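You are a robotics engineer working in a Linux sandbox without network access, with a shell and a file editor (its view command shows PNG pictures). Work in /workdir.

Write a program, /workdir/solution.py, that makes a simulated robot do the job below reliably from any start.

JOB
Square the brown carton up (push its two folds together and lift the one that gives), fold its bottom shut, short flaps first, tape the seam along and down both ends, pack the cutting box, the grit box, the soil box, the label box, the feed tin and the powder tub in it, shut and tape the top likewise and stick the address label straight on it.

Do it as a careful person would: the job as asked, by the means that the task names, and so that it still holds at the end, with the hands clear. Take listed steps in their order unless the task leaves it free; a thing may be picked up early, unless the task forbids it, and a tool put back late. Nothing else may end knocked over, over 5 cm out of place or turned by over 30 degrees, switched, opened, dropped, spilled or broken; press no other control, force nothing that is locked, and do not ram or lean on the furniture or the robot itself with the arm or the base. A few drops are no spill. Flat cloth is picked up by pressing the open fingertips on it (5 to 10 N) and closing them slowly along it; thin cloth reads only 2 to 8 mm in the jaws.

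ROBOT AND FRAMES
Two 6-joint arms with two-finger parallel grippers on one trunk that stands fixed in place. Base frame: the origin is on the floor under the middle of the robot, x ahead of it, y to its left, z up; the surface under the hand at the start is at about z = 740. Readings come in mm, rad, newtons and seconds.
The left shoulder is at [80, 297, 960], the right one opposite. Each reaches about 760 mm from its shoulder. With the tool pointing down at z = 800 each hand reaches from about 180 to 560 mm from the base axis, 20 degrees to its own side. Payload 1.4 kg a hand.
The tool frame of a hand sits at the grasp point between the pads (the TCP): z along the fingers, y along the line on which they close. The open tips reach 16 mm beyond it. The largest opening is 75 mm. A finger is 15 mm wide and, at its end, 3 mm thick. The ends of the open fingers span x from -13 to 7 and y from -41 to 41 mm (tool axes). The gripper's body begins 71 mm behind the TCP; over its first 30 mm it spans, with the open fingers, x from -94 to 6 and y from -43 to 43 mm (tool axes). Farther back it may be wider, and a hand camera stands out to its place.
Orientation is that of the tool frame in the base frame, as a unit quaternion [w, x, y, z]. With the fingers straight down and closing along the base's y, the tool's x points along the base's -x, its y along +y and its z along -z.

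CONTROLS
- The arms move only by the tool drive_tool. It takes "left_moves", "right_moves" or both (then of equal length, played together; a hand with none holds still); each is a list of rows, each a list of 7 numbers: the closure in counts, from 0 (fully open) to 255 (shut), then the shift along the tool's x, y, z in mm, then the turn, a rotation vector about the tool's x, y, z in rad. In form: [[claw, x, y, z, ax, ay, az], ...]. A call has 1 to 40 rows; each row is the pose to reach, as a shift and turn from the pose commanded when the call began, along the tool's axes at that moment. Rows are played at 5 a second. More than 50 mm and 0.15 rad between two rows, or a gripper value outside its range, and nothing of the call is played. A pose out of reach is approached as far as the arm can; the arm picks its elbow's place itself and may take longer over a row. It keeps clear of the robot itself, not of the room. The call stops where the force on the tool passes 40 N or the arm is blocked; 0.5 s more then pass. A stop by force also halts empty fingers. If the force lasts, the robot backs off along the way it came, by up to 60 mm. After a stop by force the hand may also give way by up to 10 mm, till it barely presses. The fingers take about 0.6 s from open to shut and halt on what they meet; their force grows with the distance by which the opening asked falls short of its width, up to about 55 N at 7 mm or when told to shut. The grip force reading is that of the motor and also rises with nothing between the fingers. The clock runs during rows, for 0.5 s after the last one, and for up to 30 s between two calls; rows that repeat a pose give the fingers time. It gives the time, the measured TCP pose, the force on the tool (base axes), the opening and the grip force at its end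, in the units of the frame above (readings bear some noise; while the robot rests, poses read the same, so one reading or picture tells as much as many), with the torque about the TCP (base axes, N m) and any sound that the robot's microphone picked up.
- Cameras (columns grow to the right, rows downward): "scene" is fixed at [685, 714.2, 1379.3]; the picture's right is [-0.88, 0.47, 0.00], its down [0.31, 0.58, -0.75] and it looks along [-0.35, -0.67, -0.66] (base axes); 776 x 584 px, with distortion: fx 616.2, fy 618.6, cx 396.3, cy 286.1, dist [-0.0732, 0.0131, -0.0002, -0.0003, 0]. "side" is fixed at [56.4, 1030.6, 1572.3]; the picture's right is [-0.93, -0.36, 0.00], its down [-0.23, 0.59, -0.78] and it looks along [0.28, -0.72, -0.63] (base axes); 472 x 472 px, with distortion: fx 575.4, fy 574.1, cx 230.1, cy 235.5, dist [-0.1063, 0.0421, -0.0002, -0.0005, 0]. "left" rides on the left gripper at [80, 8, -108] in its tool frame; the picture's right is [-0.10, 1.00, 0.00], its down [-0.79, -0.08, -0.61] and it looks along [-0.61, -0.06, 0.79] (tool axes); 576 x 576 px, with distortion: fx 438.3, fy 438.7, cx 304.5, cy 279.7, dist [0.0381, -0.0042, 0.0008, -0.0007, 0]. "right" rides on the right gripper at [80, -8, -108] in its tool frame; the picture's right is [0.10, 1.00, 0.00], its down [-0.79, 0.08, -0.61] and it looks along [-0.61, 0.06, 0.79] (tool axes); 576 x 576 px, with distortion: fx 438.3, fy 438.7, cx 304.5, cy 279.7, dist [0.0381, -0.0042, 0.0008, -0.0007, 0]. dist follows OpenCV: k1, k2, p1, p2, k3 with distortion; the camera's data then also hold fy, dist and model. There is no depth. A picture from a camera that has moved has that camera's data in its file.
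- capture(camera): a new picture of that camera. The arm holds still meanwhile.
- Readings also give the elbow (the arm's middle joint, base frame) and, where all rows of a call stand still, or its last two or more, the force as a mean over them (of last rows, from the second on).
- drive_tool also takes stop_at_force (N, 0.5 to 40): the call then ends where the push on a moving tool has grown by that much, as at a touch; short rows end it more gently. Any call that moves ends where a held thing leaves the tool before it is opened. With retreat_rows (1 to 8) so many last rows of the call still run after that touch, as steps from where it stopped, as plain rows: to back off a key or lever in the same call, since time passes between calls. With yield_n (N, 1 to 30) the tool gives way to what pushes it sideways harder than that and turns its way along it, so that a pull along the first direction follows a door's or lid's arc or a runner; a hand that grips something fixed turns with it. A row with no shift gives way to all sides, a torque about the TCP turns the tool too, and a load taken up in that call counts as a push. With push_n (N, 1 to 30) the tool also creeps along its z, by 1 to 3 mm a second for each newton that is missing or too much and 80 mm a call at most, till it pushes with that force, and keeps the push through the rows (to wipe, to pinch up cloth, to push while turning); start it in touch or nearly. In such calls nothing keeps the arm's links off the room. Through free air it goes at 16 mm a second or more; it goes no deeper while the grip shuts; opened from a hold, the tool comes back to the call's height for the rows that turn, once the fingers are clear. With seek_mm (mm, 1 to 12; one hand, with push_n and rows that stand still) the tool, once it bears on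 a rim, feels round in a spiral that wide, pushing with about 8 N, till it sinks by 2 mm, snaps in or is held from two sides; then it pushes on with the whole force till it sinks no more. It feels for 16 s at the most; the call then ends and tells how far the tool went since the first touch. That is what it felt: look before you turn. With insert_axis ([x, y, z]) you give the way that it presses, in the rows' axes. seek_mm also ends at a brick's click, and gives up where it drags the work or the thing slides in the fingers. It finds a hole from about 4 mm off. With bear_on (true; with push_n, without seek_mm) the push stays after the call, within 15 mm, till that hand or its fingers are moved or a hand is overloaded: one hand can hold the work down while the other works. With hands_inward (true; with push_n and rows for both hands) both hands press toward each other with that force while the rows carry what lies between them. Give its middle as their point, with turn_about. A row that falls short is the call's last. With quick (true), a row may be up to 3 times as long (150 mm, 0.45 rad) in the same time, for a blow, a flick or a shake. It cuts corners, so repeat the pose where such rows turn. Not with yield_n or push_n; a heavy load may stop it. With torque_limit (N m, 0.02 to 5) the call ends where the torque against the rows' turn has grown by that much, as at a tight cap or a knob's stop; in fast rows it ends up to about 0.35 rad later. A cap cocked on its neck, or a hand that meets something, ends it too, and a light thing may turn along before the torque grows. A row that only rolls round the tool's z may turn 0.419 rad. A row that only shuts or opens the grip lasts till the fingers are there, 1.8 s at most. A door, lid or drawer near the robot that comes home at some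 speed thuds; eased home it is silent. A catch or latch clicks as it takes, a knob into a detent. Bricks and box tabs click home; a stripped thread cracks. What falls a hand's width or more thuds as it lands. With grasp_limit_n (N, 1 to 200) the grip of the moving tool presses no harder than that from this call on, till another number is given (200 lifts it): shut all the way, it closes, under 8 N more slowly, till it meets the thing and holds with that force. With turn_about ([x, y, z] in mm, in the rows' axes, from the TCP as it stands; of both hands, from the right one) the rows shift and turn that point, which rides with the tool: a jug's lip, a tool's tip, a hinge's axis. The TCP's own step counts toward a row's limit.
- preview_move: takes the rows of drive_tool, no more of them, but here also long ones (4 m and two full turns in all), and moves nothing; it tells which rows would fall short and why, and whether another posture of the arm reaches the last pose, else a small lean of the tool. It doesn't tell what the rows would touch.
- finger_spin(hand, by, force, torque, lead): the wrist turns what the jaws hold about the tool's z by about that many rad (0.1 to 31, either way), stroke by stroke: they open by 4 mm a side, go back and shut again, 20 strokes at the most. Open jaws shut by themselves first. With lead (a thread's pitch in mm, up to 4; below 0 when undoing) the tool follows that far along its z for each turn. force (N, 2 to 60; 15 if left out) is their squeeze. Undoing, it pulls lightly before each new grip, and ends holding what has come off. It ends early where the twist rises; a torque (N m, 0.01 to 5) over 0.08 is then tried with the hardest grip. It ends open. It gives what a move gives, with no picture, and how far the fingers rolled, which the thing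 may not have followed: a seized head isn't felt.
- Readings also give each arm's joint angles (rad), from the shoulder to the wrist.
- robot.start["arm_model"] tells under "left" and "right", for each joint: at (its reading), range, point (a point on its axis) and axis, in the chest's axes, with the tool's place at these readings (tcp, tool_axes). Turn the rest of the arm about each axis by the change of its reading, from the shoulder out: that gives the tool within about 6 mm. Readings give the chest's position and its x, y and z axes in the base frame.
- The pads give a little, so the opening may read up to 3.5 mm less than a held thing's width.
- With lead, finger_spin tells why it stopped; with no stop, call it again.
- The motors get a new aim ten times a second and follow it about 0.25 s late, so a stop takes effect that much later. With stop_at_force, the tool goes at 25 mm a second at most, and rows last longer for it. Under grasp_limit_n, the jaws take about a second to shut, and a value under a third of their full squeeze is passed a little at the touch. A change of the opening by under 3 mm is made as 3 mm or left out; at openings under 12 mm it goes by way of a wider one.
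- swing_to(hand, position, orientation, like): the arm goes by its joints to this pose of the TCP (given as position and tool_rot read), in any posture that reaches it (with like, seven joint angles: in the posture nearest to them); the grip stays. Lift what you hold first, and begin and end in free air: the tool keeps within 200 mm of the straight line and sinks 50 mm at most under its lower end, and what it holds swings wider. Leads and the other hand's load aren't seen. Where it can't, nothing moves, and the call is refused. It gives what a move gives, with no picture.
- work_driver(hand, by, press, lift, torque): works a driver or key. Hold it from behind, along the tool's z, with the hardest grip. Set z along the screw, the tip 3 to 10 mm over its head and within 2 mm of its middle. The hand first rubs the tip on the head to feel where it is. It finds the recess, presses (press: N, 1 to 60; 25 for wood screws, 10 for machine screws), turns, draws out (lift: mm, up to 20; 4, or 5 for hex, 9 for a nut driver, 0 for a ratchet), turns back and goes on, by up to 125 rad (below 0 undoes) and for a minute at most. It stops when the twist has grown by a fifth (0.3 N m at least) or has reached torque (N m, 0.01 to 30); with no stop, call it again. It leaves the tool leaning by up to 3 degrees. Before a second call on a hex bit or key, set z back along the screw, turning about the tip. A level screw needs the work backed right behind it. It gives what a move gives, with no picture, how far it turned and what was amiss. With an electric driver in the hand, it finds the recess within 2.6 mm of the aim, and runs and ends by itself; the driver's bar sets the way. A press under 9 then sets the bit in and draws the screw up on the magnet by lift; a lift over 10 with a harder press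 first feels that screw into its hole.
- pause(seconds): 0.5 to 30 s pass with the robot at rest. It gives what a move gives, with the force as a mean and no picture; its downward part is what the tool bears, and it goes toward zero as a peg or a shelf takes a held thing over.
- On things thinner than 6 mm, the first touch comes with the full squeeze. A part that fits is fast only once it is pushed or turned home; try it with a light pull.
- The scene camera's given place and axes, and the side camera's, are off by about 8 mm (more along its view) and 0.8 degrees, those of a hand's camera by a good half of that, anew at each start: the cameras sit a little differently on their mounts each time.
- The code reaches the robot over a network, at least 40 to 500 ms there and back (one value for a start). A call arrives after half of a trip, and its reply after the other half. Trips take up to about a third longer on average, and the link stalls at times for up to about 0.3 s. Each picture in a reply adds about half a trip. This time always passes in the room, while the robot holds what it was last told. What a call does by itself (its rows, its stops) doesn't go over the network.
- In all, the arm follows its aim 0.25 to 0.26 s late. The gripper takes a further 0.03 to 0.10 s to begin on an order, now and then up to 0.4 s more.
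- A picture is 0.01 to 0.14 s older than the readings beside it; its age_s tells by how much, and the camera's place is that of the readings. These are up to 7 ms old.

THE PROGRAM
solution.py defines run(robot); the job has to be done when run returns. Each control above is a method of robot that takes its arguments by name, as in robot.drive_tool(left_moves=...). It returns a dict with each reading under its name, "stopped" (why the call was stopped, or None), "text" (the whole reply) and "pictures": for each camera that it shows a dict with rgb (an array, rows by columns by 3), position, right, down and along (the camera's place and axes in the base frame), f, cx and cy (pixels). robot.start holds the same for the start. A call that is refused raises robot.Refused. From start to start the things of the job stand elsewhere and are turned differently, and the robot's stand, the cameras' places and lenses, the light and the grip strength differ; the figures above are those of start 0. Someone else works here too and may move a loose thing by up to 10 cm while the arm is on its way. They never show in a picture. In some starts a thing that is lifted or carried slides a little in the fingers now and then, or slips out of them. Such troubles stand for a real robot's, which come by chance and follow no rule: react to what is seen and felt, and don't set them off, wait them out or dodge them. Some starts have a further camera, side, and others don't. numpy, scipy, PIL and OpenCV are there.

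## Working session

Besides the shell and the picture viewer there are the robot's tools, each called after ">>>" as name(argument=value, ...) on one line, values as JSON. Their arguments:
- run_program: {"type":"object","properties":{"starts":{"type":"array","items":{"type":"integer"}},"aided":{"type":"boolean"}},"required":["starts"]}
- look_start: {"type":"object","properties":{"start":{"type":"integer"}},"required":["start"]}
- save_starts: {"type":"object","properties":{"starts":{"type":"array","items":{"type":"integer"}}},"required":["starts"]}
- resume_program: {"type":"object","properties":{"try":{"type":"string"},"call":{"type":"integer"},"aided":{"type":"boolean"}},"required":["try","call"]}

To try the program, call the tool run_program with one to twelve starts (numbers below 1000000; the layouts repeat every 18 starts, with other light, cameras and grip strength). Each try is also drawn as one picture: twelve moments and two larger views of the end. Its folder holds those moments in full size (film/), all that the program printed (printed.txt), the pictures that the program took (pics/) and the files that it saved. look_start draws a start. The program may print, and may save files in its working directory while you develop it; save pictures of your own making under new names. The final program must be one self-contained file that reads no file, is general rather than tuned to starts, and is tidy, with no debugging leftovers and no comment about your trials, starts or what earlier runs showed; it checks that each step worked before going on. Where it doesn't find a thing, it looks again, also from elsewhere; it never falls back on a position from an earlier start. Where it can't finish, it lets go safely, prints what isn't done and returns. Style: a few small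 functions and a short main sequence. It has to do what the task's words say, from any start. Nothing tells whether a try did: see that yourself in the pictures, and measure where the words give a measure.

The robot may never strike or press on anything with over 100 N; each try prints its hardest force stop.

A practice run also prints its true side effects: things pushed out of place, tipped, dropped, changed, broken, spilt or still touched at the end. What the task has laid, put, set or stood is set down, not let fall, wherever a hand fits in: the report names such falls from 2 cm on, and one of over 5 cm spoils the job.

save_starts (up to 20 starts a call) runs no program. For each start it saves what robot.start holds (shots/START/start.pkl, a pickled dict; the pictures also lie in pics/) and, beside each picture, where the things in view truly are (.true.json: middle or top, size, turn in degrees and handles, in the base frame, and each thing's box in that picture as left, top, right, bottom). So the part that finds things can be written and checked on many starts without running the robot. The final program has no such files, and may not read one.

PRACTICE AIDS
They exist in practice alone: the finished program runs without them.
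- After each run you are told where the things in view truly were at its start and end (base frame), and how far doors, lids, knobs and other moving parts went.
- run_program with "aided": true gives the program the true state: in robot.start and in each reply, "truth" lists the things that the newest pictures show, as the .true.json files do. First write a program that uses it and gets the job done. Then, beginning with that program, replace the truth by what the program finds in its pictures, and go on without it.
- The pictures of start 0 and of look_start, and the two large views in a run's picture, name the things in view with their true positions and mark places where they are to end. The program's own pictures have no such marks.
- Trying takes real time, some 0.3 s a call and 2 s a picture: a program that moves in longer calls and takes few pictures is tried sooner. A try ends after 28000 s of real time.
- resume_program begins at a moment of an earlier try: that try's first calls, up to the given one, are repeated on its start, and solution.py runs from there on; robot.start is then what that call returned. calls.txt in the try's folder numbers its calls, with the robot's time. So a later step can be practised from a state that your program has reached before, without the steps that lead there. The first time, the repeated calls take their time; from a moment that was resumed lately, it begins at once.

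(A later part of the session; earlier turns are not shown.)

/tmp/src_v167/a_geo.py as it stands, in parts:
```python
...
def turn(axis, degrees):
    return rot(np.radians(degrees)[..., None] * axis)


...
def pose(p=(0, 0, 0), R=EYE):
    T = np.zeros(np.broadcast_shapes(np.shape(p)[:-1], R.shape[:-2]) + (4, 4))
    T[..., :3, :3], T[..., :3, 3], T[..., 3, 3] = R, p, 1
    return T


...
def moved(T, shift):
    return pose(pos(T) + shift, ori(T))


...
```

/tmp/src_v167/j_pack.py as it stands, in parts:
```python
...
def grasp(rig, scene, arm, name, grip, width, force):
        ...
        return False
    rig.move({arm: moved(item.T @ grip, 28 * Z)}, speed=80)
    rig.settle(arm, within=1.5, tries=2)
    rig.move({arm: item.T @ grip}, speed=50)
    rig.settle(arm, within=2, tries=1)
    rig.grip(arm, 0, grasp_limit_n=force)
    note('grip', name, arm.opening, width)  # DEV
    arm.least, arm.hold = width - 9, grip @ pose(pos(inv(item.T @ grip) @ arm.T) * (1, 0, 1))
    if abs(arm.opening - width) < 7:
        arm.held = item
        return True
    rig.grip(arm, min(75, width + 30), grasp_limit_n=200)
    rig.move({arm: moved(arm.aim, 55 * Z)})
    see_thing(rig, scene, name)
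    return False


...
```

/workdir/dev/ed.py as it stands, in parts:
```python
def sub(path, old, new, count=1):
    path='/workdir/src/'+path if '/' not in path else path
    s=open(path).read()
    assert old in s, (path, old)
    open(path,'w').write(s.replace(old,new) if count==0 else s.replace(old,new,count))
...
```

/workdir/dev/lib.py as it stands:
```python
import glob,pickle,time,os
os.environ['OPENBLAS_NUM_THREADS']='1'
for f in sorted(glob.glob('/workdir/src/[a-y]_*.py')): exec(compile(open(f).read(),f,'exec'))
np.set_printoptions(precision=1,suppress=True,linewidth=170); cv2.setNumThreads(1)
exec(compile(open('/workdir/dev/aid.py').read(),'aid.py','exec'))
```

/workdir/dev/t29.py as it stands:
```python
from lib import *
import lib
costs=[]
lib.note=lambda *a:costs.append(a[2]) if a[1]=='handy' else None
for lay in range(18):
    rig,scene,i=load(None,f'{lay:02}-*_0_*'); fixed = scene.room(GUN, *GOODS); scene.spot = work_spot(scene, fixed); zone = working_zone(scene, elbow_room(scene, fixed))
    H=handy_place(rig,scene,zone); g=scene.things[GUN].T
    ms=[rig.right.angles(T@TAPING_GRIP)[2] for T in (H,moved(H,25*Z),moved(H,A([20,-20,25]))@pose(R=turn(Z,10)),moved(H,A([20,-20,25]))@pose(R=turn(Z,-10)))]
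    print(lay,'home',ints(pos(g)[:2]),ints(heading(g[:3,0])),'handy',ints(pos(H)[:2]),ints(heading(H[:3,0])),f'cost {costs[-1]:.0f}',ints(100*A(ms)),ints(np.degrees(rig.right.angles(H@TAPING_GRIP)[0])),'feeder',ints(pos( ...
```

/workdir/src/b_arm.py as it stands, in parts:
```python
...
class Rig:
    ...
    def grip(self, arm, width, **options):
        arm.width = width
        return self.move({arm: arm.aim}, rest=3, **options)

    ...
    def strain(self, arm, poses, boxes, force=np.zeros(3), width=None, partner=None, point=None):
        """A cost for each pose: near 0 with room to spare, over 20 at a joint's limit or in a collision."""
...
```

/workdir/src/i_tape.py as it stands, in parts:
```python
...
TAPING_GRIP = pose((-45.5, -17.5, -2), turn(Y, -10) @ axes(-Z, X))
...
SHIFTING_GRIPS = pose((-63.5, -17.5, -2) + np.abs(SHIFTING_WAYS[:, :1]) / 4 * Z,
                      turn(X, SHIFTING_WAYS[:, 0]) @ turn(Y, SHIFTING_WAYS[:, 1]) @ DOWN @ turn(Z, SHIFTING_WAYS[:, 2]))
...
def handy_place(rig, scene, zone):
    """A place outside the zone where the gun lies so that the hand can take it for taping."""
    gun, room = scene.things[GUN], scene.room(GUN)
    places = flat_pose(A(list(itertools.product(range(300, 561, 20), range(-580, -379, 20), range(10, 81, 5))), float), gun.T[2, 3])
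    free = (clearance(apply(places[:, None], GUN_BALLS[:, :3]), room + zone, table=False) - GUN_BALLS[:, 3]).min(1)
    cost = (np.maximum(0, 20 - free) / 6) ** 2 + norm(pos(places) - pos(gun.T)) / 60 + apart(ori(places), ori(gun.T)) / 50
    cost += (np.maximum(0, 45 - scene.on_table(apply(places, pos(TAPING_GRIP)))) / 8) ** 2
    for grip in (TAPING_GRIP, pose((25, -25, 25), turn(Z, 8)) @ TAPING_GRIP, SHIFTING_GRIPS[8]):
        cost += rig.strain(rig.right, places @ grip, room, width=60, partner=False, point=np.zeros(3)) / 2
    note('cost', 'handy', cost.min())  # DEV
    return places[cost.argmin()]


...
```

```bash
cd /workdir/dev; cat > /tmp/e.py <<'E'
from ed import *
sub('i_tape.py',"""    for grip in (TAPING_GRIP, pose((25, -25, 25), turn(Z, 8)) @ TAPING_GRIP, SHIFTING_GRIPS[8]):
        cost += rig.strain(rig.right, places @ grip, room, width=60, partner=False, point=np.zeros(3)) / 2
""","""    for poses in (places @ TAPING_GRIP, moved(places @ pose(R=turn(Z, 8)) @ TAPING_GRIP, A([20, -20, 25])), places @ SHIFTING_GRIPS[8]):
        cost += rig.strain(rig.right, poses, room, width=60, partner=False, point=np.zeros(3))
""")
sub('j_pack.py',"    if abs(arm.opening - width) < 7:\n","    if -7 < arm.opening - width < 7 + 28 * abs(grip[2, 1]):\n")
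E
PYTHONPATH=. python3 /tmp/e.py;  python3 t29.py;  f=$(grep -l 10-915 /tmp/logs167/*); sed -n '/^1 sq/,/^2 /p;/^6 pack/,/^7 /p' $f | cut -c1-600
```

```text
0 home 398 -442 21 handy 400 -500 25 cost 1 21 21 39 -4 -47 38 111 32 10 106 feeder 625 -186 near 232
1 home 499 -370 3 handy 560 -440 45 cost 3 20 20 -7 3 -28 60 65 50 8 106 feeder 703 -202 near 221
2 home 358 -513 10 handy 340 -540 15 cost 1 21 21 37 0 -60 33 120 25 12 106 feeder 564 -312 near 196
3 home 464 -395 6 handy 480 -460 35 cost 3 15 15 35 -4 -35 46 94 39 7 109 feeder 664 -215 near 254
4 home 586 -484 12 handy 520 -480 40 cost 2 17 17 30 0 -36 58 71 49 11 108 feeder 817 -261 near 313
5 home 557 -431 1 handy 540 -480 40 cost 2 18 18 -8 1 -33 61 65 51 9 108 feeder 742 -251 near 283
6 home 350 -409 10 handy 300 -480 15 cost 2 22 22 38 0 -60 21 139 15 7 105 feeder 555 -207 near 170
7 home 464 -417 -6 handy 480 -480 35 cost 3 13 13 32 -5 -37 48 90 42 8 110 feeder 645 -247 near 210
8 home 589 -426 -3 handy 460 -480 35 cost 5 17 17 36 -1 -39 46 94 37 10 108 feeder 661 -231 near 328
9 home 514 -382 9 handy 560 -460 35 cost 5 10 10 13 -14 -30 59 67 50 9 112 feeder 737 -233 near 290
10 home 470 -566 7 handy 460 -580 30 cost 1 28 28 42 9 -49 55 75 44 10 102 feeder 659 -397 near 265
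11 home 355 -463 11 handy 340 -500 20 cost 1 24 24 40 3 -55 29 125 23 9 104 feeder 558 -258 near 170
12 home 452 -462 11 handy 440 -500 30 cost 1 21 21 39 3 -44 42 102 32 10 106 feeder 654 -259 near 254
13 home 554 -563 9 handy 500 -540 35 cost 1 22 22 17 4 -43 59 68 50 11 106 feeder 755 -356 near 344
14 home 497 -540 -6 handy 500 -540 35 cost 1 22 22 14 4 -42 59 68 52 9 105 feeder 654 -299 near 290
15 home 348 -511 11 handy 340 -520 20 cost 0 24 24 39 3 -58 31 120 24 11 104 feeder 552 -309 near 155
16 home 448 -456 11 handy 460 -480 35 cost 1 25 25 44 7 -42 44 97 33 11 103 feeder 649 -252 near 268
17 home 390 -309 16 handy 300 -480 10 cost 5 14 14 29 -9 -60 19 143 10 8 110 feeder 671 -133 near 200
1 square_up @131
    c137
  c146 at 416 -177 h75 k2 | guess -1 2 -1 r5 | seen -1 0 -1 r0 k0 q72/4
    tip:10 [ahead 2 101]
  c163 at 453 -57 h68 k2 | guess -38 -120 0 r8 | seen -1 -3 2 r0 k1 q63/4
    c172 tip:24 [ahead 3 -1] [ahead 34 -6] [ahead 62 -12] [ahead 88 -14] [ahead 100 -14]
  c202 at 418 -208 h79 k90 f[0 0 0 0 0 0 0 0] | guess 15 71 0 r0 | seen 1 0 0 r0 k1 q61/4
2 stand_on_end @203
6 pack @354
    label:9 [label b 357 e18 -5 4 q28/1] c367 label:11 [feel 45] [feel 47] [feel 52] [feel 48] [feel 46] [feel 49] [feel 30]
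  c400 at 402 -29 h143 k92 f[90 90 90 90 -1 1 -2 0] | guess 21 -21 0 r3 | seen 1 1 0 r0 k-0 f[1 1 0 1] q68/4
    c417 feedl:6 [feed ti 420 e-4 0 0 q27/1] c430 feedl:6 [feed ti 433 e-4 1 0 q28/1] [grip feed tin 47/51] <438 stopped in row 4 (left hand): the held thing left the tool>
Trouble: something slipped out of the left hand
    c452 feedl:6 [feed ti 455 e-3 1 0 q29/1] c480 soill:9 [soil bo 483 e-1 -4 0 q33/1] c493 soill:7 [soil bo 496 e-31 12 2 q32/1] c524 cuttl:10 c551 gritr:12 [grip grit box 59/52] [grit bo 567 e-9 9 26 q15/3] c577 gritr:11 [grip grit box 59/52] [grit bo 592 e-9 7 0 q17/3] c598 gritr:8 [grit bo 606 e-134 -31 40 q13/3] c616 gritr:12 [grip grit box 60/52] [grit bo 630 e-9 10 25 q16/3] c640 gritr:12 [grip grit box 58/52] [feel 20] c668 c685 powdl:18 [powder  688 e-1 7 0 q32/1] c711
7 fold_in @712
```

```bash
cd /workdir && ls && cat solution.py | head -30 && wc -l src/*.py && cat dev/exp.py && cat dev/show.py && cat dev/build.py
```

```text
dev
pics
runs
shots
solution.py
src
start0
tab.py
import sys; sys.path.insert(0,'/workdir/dev')
def run(robot):
    import contextlib, traceback, os
    with open(f'/workdir/dev/log_{os.getpid()}.txt','a',buffering=1) as f, contextlib.redirect_stdout(f):
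        try:
            import exp
            exp.run(robot)
        except Exception: traceback.print_exc(file=f)
   224 src/a_geo.py
   333 src/b_arm.py
    38 src/c_model.py
   221 src/d_calib.py
   303 src/e_see.py
   240 src/f_square.py
   213 src/g_turn.py
   134 src/h_shut.py
   256 src/i_tape.py
   270 src/j_pack.py
   129 src/k_label.py
    60 src/l_job.py
  2421 total
from lib import *
def run(robot):
    play(robot)
import glob,re,sys
for f in sorted(glob.glob('/workdir/dev/log*.txt')):
    s=open(f).read()
    s=re.sub(r'\[tape( [5-9]{2}){8}\]','[T]',s); s=re.sub(r'\[gun [^\]]*\] ?',lambda m:m[0] if max(map(abs,map(int,m[0].strip('[] ').split()[1:5])))>6 else '',s)
    s=re.sub(r' ?c\d+(\([^)]*\))?(?= |\n)(?! at)','',s); s=re.sub(r' ?\b\w+>?:\d(\([^)]*\))?(?= |\n)','',s); s=re.sub(r' ?\[[a-z ]+ \d+ e-?[0-5] -?[0-5] -?[0-5] q\d+/\d+\]','',s)
    s=re.sub(r'  c\d+ at[^\n]*seen -?[0-3] -?[0-3] -?[0-4] r[01] [^\n]*\n',lambda m:'' if max(map(abs,map(int,re.search(r'guess (\S+) (\S+)',m[0]).groups())))<25 else m[0],s)
    s=re.sub(r'(left|right) hand the arm would meet the (other arm|robot.s body)',lambda m:m[1][0]+('-arm' if 'other' in m[2] else '-body'),s)
    s=re.sub(r'(\[ahead [^\]]*\] ?){5}',lambda m:m[0] if max(abs(int(x)) for x in re.findall(r'(-?\d+)\]',m[0]))>10 else '',s); s=re.sub(r'(\[(align|board)[^\]]*\] ?)|c55 at.*\n|\[wall -?\d( -?\d+ rip)?\] ?|<\d+ snap> ?| real.*|roll:\d+\(136 -57 48\)| cams| y-?\d+ worst','',s)
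    s=re.sub(r'((<\d+ [lr]-\w+> ?){3})(<\d+ [lr]-\w+> ?)+',r'\1.. ',s); s=re.sub(r'\] \[feel','',s)
    s=re.sub(r'\n(\d+) \w+ @',r' |\1@',s); s=re.sub(r'\n? {2,}',' ',s); s=re.sub(r'\n\s*\n','\n',s); print(s.strip())
import glob,re,sys
s=''.join(open(f).read() for f in sorted(glob.glob('/workdir/src/[a-y]_*.py')))
if 'dev' not in sys.argv: s=''.join(l for l in s.splitlines(True) if not l.rstrip().endswith('# DEV'))
s=re.sub(r'\n+(# -{20,} )',r'\n\n\n\1',s).rstrip()+'\n'
open(sys.argv[1] if len(sys.argv)>1 else '/workdir/solution.py','w').write(s); print(len(s.splitlines()),'lines')
```

```bash
cd /workdir && cat src/d_calib.py src/l_job.py
```

```text
# ---------------------------------------------------------------- cameras, and what they tell about the arms' errors

def nudge(x):
    return pose(x[..., :3], rot(x[..., 3:6]))


class Shot:
    """A picture, freed of distortion, with the place of its camera."""

    def __init__(self, rig, name, picture):
        self.name, self.error = name, rig.errors[name]
        self.K = A([[picture['f'], 0, picture['cx']], [0, picture.get('fy', picture['f']), picture['cy']], [0, 0, 1]])
        maps = cv2.initUndistortRectifyMap(self.K, A(picture.get('dist', [0] * 5), float), None, self.K, picture['rgb'].shape[1::-1], cv2.CV_32F)
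        self.rgb = cv2.remap(picture['rgb'], *maps, cv2.INTER_CUBIC, borderMode=cv2.BORDER_REPLICATE)
        self.seat = pose(picture['position'], np.column_stack([picture[k] for k in ('right', 'down', 'along')]))
        if name in HANDS:
            arm = getattr(rig, name)
            self.q, self.seat, self.opening = arm.bent, inv(arm.read) @ self.seat, arm.opening
            arm.seat = self.seat
        self.T = self.place(self.error)
        self.bulk = np.vstack([np.c_[ball_centres(arm.hand, arm.bent + arm.error[:6], hull(arm.hand, 0)), hull(arm.hand, 0)[:, 4]]
                               for arm in rig.arms if arm.hand != name])

    def place(self, error):
        if self.name not in HANDS:
            return self.seat @ nudge(error)
        return moved(links(self.name, self.q + error[..., :6])[-1], error[..., 6:9]) @ nudge(error[..., 9:]) @ self.seat

    def rays(self, pixels):
        return np.c_[pixels, np.ones(len(pixels))] @ inv(self.K).T

    def project(self, points):
        """Pixels of points; those behind the camera come out far beyond the picture."""
        M = (self.K @ inv(self.T)[:3]).astype(points.dtype)
        local = (points.reshape(-1, 3) @ M[:, :3].T + M[:, 3]).reshape(points.shape)
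        return local[..., :2] / np.maximum(local[..., 2:], 1)

    def clear(self):
        """Where the picture is not covered by an arm or by the camera's own hand."""
        mask, depths = np.full(self.rgb.shape[:2], 255, np.uint8), apply(inv(self.T), self.bulk[:, :3])[:, 2]
        for ball, depth in zip(self.bulk[depths > 60], depths[depths > 60]):
            cv2.circle(mask, np.int32(self.project(ball[:3])).tolist(), max(0, int(self.K[0, 0] * (ball[3] + 4) / depth) - 8), 0, -1)
        if self.name in HANDS:
            mask[450:] = 0
            for side in (-1, 1):
                finger = A([(x, side * (self.opening / 2 + y), z) for z, back, thick in FINGER for x in (back, 6) for y in (0, thick)])
                cv2.fillConvexPoly(mask, cv2.convexHull(self.project(apply(self.T @ inv(self.seat), finger)).astype(np.int32)), 0)
        return ndimage.minimum_filter(mask, 25)


def find_features(shots):
    sift = cv2.SIFT_create(1500, contrastThreshold=.02)
    for s in shots:
        points, looks = sift.detectAndCompute(cv2.cvtColor(s.rgb, cv2.COLOR_RGB2GRAY), s.clear())
        s.spots, s.looks = s.rays(A([p.pt for p in points]) - .25), np.sqrt(looks / looks.sum(1, keepdims=True))


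def cross_rays(origins, ways, groups):
    """For each group of rays the point nearest to them all."""
    across = EYE - unit(ways)[:, :, None] * unit(ways)[:, None]
    left, right = np.zeros((groups.max() + 1, 3, 3)), np.zeros((groups.max() + 1, 3))
    np.add.at(left, groups, across)
    np.add.at(right, groups, times(across, origins))
    return times(inv(left + 1e-7 * EYE), right)


def look_alikes(s, t):
    gaps = np.sqrt(np.maximum(2 - 2 * s.looks @ t.looks.T, 0))
    best, two = gaps.argmin(1), np.partition(gaps, 1, axis=1)
    mine = np.flatnonzero((gaps.argmin(0)[best] == np.arange(len(best))) & (two[:, 0] < np.minimum(.8 * two[:, 1], .5)))
    return mine, best[mine]


def tracks(shots, matches, tolerance):
    """Features seen in three or more shots, as arrays of shot, feature and ray."""
    firsts, pairs = np.cumsum([0] + [len(s.spots) for s in shots]), []
    for (i, j), (a, b) in matches.items():
        if len(a) < 8:
            continue
        s, t = shots[i], shots[j]
        ways = np.vstack([s.spots[a] @ ori(s.T).T, t.spots[b] @ ori(t.T).T])
        origins, groups = np.repeat([pos(s.T), pos(t.T)], len(a), 0), np.tile(np.arange(len(a)), 2)
        points = cross_rays(origins, ways, groups)
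        good = (angle(points[groups] - origins, ways).reshape(2, -1).max(0) < tolerance)
        good &= (points[:, 2] > 600) & (points[:, 0] > 150) & (np.abs(points).max(1) < 1300)
        a, b = a[good], b[good]
        if tolerance > 1:
            agreed = cv2.findEssentialMat(s.spots[a, :2], t.spots[b, :2], EYE, cv2.RANSAC, .999, .002)[1] if len(a) > 14 else None
            if agreed is None or agreed.sum() < 15:
                continue
            a, b = a[agreed[:, 0] > 0], b[agreed[:, 0] > 0]
        pairs.append(np.c_[firsts[i] + a, firsts[j] + b])
    if not pairs:
        raise Failed('the cameras find nothing to go by')
    pairs = np.vstack(pairs)
    graph = sparse.coo_matrix((np.ones(len(pairs)), pairs.T), shape=(firsts[-1],) * 2)
    group, shot = sparse.csgraph.connected_components(graph, directed=False)[1], np.repeat(np.arange(len(shots)), np.diff(firsts))
    sizes = np.bincount(group)
    good = ((sizes >= 3) & (np.bincount(np.unique(np.c_[group, shot], axis=0)[:, 0]) == sizes))[group]
    return shot[good], np.unique(group[good], return_inverse=True)[1], np.vstack([s.spots for s in shots])[good]


ARM_DOUBT = np.r_[np.radians([1.5, 1.5, 1.5, 3, 3, 3]), [7] * 3, [3.5] * 3, [.007] * 3]
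DOUBT = np.r_[ARM_DOUBT, ARM_DOUBT, np.tile([10] * 3 + [.014] * 3, 2)]
SLOTS = {'left': slice(0, 15), 'right': slice(15, 30), 'scene': slice(30, 36), 'side': slice(36, 42)}


LEVELS = TABLE + A([0, 12, 24, 38, 40, 75])     # the table, the flat carton, the boxes' tops, the label
LEVEL_DOUBT = A([1.5, 3, 1.2, 1.2, 1.2, 1.5])


def levels_of(points):
    """For each feature the known level surface that it lies on, and how sure that is."""
    tilts = A(list(itertools.product(np.arange(-.036, .037, .004), np.arange(-.018, .019, .003), np.arange(-18, 19))))
    heights = np.c_[points[:, :2] - (450, 100), np.ones(len(points))]
    near = np.exp(-((np.arange(700, 860)[:, None] + .5 - LEVELS) / (LEVEL_DOUBT + .8)) ** 2 / 2) / (LEVEL_DOUBT + .8)
    crowd = spatial.KDTree(points).query_ball_point(points, 30, return_length=True)
    level, fits, weights = near.argmax(1), near.max(1), crowd ** -.5

    def bins(tilt):
        return np.clip(points[:, 2] + heights @ tilt - 700, 0, 159).astype(int)
    best = bins(tilts[(A([fits[bins(t)] @ weights for t in tilts]) * np.exp(-norm(tilts / (.09, .04, 45)) ** 2)).argmax()])
    return LEVELS[level[best]], (fits[best] > .15) / LEVEL_DOUBT[level[best]] ** 2 * weights


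def adjust(shots, errors, seen, scales, level=False):
    """Bundle adjustment of the arms' and cameras' errors, with some slack for each shot."""
    shot, spot, rays = seen
    count, places = len(shots), A([s.T for s in shots])
    points = cross_rays(pos(places)[shot], times(ori(places)[shot], rays), spot)
    stiff = np.r_[DOUBT, np.concatenate([np.repeat([.8, .002] if s.name in HANDS else [.05, 1e-4], 3) for s in shots])] ** -2.
    chain = np.hstack([np.zeros((6 * count, 42)), np.eye(6 * count)])
    heights, sure = levels_of(points) if level else (0, 0)
    for scale in scales:
        slack = []
        for i, s in enumerate(shots):
            due, near = s.place(s.error), s.place(s.error + 1e-4 * np.eye(len(s.error)))
            chain[6 * i:6 * i + 6, SLOTS[s.name]] = np.c_[pos(near) - pos(due), rotvec(ori(near) @ ori(due).T)].T / 1e-4
            slack += [pos(places[i]) - pos(due), rotvec(ori(places[i]) @ ori(due).T)]
        back, arms = ori(places)[shot].swapaxes(1, 2), points[spot] - pos(places)[shot]
        local = times(back, arms)
        depth = np.maximum(local[:, 2:], 20)
        miss = 440 * (rays - local / depth)[:, :2]
        by_point = 440 / depth[..., None] * (back[:, :2] - (local / depth)[:, :2, None] * back[:, 2:])
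        by_shot = np.concatenate([-by_point, by_point @ skew(arms)], 2)
        weight = (1 / (1 + (miss ** 2).sum(1) / scale ** 2) / max(.7, scale / 3) ** 2)[:, None, None]
        shot_side, point_side = by_shot.swapaxes(1, 2) * weight, by_point.swapaxes(1, 2) * weight
        U, u, V, v = np.zeros((count, 6, 6)), np.zeros((count, 6)), np.zeros((len(points), 3, 3)), np.zeros(points.shape)
        for total, index, part in ((U, shot, shot_side @ by_shot), (u, shot, times(shot_side, miss)),
                                   (V, spot, point_side @ by_point), (v, spot, times(point_side, miss))):
            np.add.at(total, index, part)
        V[:, 2, 2] += sure
        v[:, 2] += sure * (heights - points[:, 2])
        V, W = inv(V + 1e-4 * EYE), np.zeros((count, len(points), 6, 3))
        W[shot, spot] = shot_side @ by_point
        WV, W = (M.swapaxes(1, 2).reshape(6 * count, -1) for M in (W @ V, W))
        step = np.linalg.solve(chain.T @ (sparse.block_diag(U).toarray() - WV @ W.T) @ chain + np.diag(stiff),
                               chain.T @ (u.ravel() - WV @ v.ravel()) - stiff * np.concatenate([errors, *slack]))
        errors += step[:42]
        shifts = (chain @ step).reshape(-1, 6)
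        points += times(V, v - (W.T @ shifts.ravel()).reshape(-1, 3))
        places = pose(pos(places) + shifts[:, :3], rot(shifts[:, 3:]) @ ori(places))
    for s, T in zip(shots, places):
        s.T = T
    sound = norm(miss) < 1
    return points[(np.bincount(spot[sound], minlength=len(points)) >= 3) & (V[:, 2, 2] < 2)]


def calibrate(rig, shots):
    find_features(shots)
    matches = {(i, j): look_alikes(shots[i], shots[j]) for i, j in itertools.combinations(range(len(shots)), 2)}
    adjust(shots, rig.error, tracks(shots, matches, 5), (30, 15, 8, 4, 2, 1, 1))
    seen = tracks(shots, matches, .2)
    adjust(shots, rig.error, seen, (4, 2, 1, .7))
    return adjust(shots, rig.error, seen, (4, 2, 1, .7, .7), level=True)


SURVEY = {'left': ((6, 23, 97, 75, -13, -91), (22, 34, 98, 74, -58, -88), (24, -2, 149, 24, -59, -93),
                   (-17, -24, 123, 72, 18, -103), (-56, 16, 105, 31, 1, -69), (-39, 48, 53, 75, 20, 36),
                   (-15, 16, 92, 70, -17, 80), (29, -18, 114, 69, -12, 79), (-23, -21, 156, -3, 28, 92),
                   (-41, 6, 137, 14, 57, 106), (-63, -3, 133, 56, 57, 101), (-52, 31, 103, 64, 53, 66),
                   (-65, -6, 92, 72, 24, 49), (-36, -28, 108, 73, -6, -15), (-11, -16, 108, 66, -42, -76)),
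          'right': ((52, -22, 134, 38, -3, 85), (0, -9, 147, 3, 34, 82), (-29, 14, 134, 39, 68, 83),
                    (-22, 26, 86, 73, 1, 79), (33, 14, 118, 65, -50, -74), (64, 3, 134, 14, -46, -72),
                    (59, 15, 122, -5, -25, -106), (47, 43, 78, 65, -62, -56), (41, 28, 68, 66, 15, -91),
                    (49, 41, 44, 75, -16, -51), (21, 32, 88, 60, 47, 36), (43, 27, 78, 64, -20, 86),
                    (6, -19, 109, 75, 32, 52), (28, -28, 110, 76, -6, -39), (56, -44, 120, 74, -34, -80))}


def rest_pose(arm):
    return links(arm.hand, np.radians([12 * arm.side, -35, 112, 70, 0, 0]))[-1]


def park(rig, arm, boxes):
    if norm(pos(arm.aim) - pos(rest_pose(arm))) > 1:
        rig.travel(arm, rest_pose(arm), boxes, speed=260)


def survey(rig):
    """Pictures of the table from all cameras, with the hands in many postures well above it."""
    unknown, shots = [box(pose((450, 0, 790)), (900, 1600, 140)), box(pose((780, 0, 900)), (400, 1600, 400))], []
    park(rig, rig.left, unknown)
    for arm in (rig.right, rig.left):
        for q in np.radians(SURVEY[arm.hand]):
            rig.travel(arm, links(arm.hand, q)[-1], unknown, speed=260, rest=1)
            shots.append(rig.shoot(arm.hand))
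        park(rig, arm, unknown)
    return shots + [rig.shoot(name) for name in rig.fixed]


def look(rig, arm, target, distance, boxes, bearing):
    """A picture of the target from a hand's camera, taken as nearly as may be along the bearing."""
    ways = A(list(itertools.product(range(-120, 121, 15), range(35, 86, 10), range(0, 360, 15))), float)
    ways = ways[np.abs(ways[:, 0] - bearing) <= 75]
    R = turn(Z, ways[:, 0]) @ turn(Y, ways[:, 1]) @ axes(X, -Y) @ turn(Z, ways[:, 2])
    poses = pose(target - distance * R[:, :, 2], R @ turn(X, -14.)) @ inv(arm.seat)
    cost = 3 * rig.strain(arm, poses, boxes, point=3 * BEYOND) + norm((ways[:, :2] - (bearing, 55)) / (25, 15)) ** 2
    rig.travel(arm, poses[(cost + apart(ori(poses), ori(arm.aim)) / 90).argmin()], boxes, speed=260, rest=1)
    return rig.shoot(arm.hand)


# ---------------------------------------------------------------- the job

STEPS = (make_room, square_up, stand_on_end, fold_in, seal, turn_over, pack, fold_in, seal, put_gun_back, label_carton)


def clear_hands(rig, scene):
    """Takes both hands off the work, lays the gun down if it is held, and parks the arms."""
    for arm in rig.arms:
        if arm.force.any():
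            rig.move({arm: [arm.aim, moved(arm.aim, 30 * Z - 30 * arm.aim[:3, 2])]}, {arm: 0 * Z}, speed=80)
    for arm in rig.arms:
        if arm.held and arm.held.name == GUN and arm.opening > arm.least:
            leave_gun(rig, scene, arm.held.T)
        elif arm.held:
            find_dropped(rig, scene, arm)
    for arm in rig.arms:
        park(rig, arm, scene.boxes())


def states_of(carton):
    """The states in which a step that was broken off may have left the carton."""
    if abs(carton.T[2, 2]) < .5:
        return [carton] + [carton.but(corner=corner) for corner in (2., 30., 60., 90.) if not carton.flaps.max() > 45]
    shorts, longs = upper_flaps(carton)
    shut = [carton.folded(dict(zip(shorts + longs, (88, 88, *pair)))) for pair in ((45, 0), (0, 45), (45, 45), (90, 90))]
    askew = [carton.but(corner=corner, flaps=(0,) * 8) for corner in (25., 45., 65., 90., 120.) if carton.T[2, 2] > 0]
    return [carton] + shut + askew + [carton.folded({k: 30}) for k in longs]


def persist(rig, scene, step):
    """Does a step; if it fails, clears the hands, looks at the carton and begins it again."""
    for attempt in range(4):
        try:
            if attempt:
                clear_hands(rig, scene)
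                see_carton(rig, scene, states_of(scene.carton), corner=10, flaps=15)
            return step(rig, scene)
        except (Failed, rig.robot.Refused) as trouble:
            print('Trouble:', trouble)
    raise Failed(f'"{title(step)}" failed four times')


def title(step):
    return step.__name__.replace('_', ' ')


def run(robot):
    rig, scene, todo = Rig(robot), None, list(STEPS)
    try:
        scene = find_things(rig)
        while todo:
            persist(rig, scene, todo[0])
            todo.pop(0)
    except (Failed, robot.Refused) as trouble:
        print(f'Given up because {trouble}. Not done:', ', '.join(map(title, todo)))
    if scene:
        with contextlib.suppress(Failed, robot.Refused):
            clear_hands(rig, scene)
```

```bash
cd /workdir && rm -f dev/log* pics/a.png && rm -rf /tmp/src_v168 && cp -r src /tmp/src_v168 && cat dev/lib.py | head -150
```

```text
import glob,pickle,time,os
os.environ['OPENBLAS_NUM_THREADS']='1'
for f in sorted(glob.glob('/workdir/src/[a-y]_*.py')): exec(compile(open(f).read(),f,'exec'))
np.set_printoptions(precision=1,suppress=True,linewidth=170); cv2.setNumThreads(1)
exec(compile(open('/workdir/dev/aid.py').read(),'aid.py','exec'))
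```

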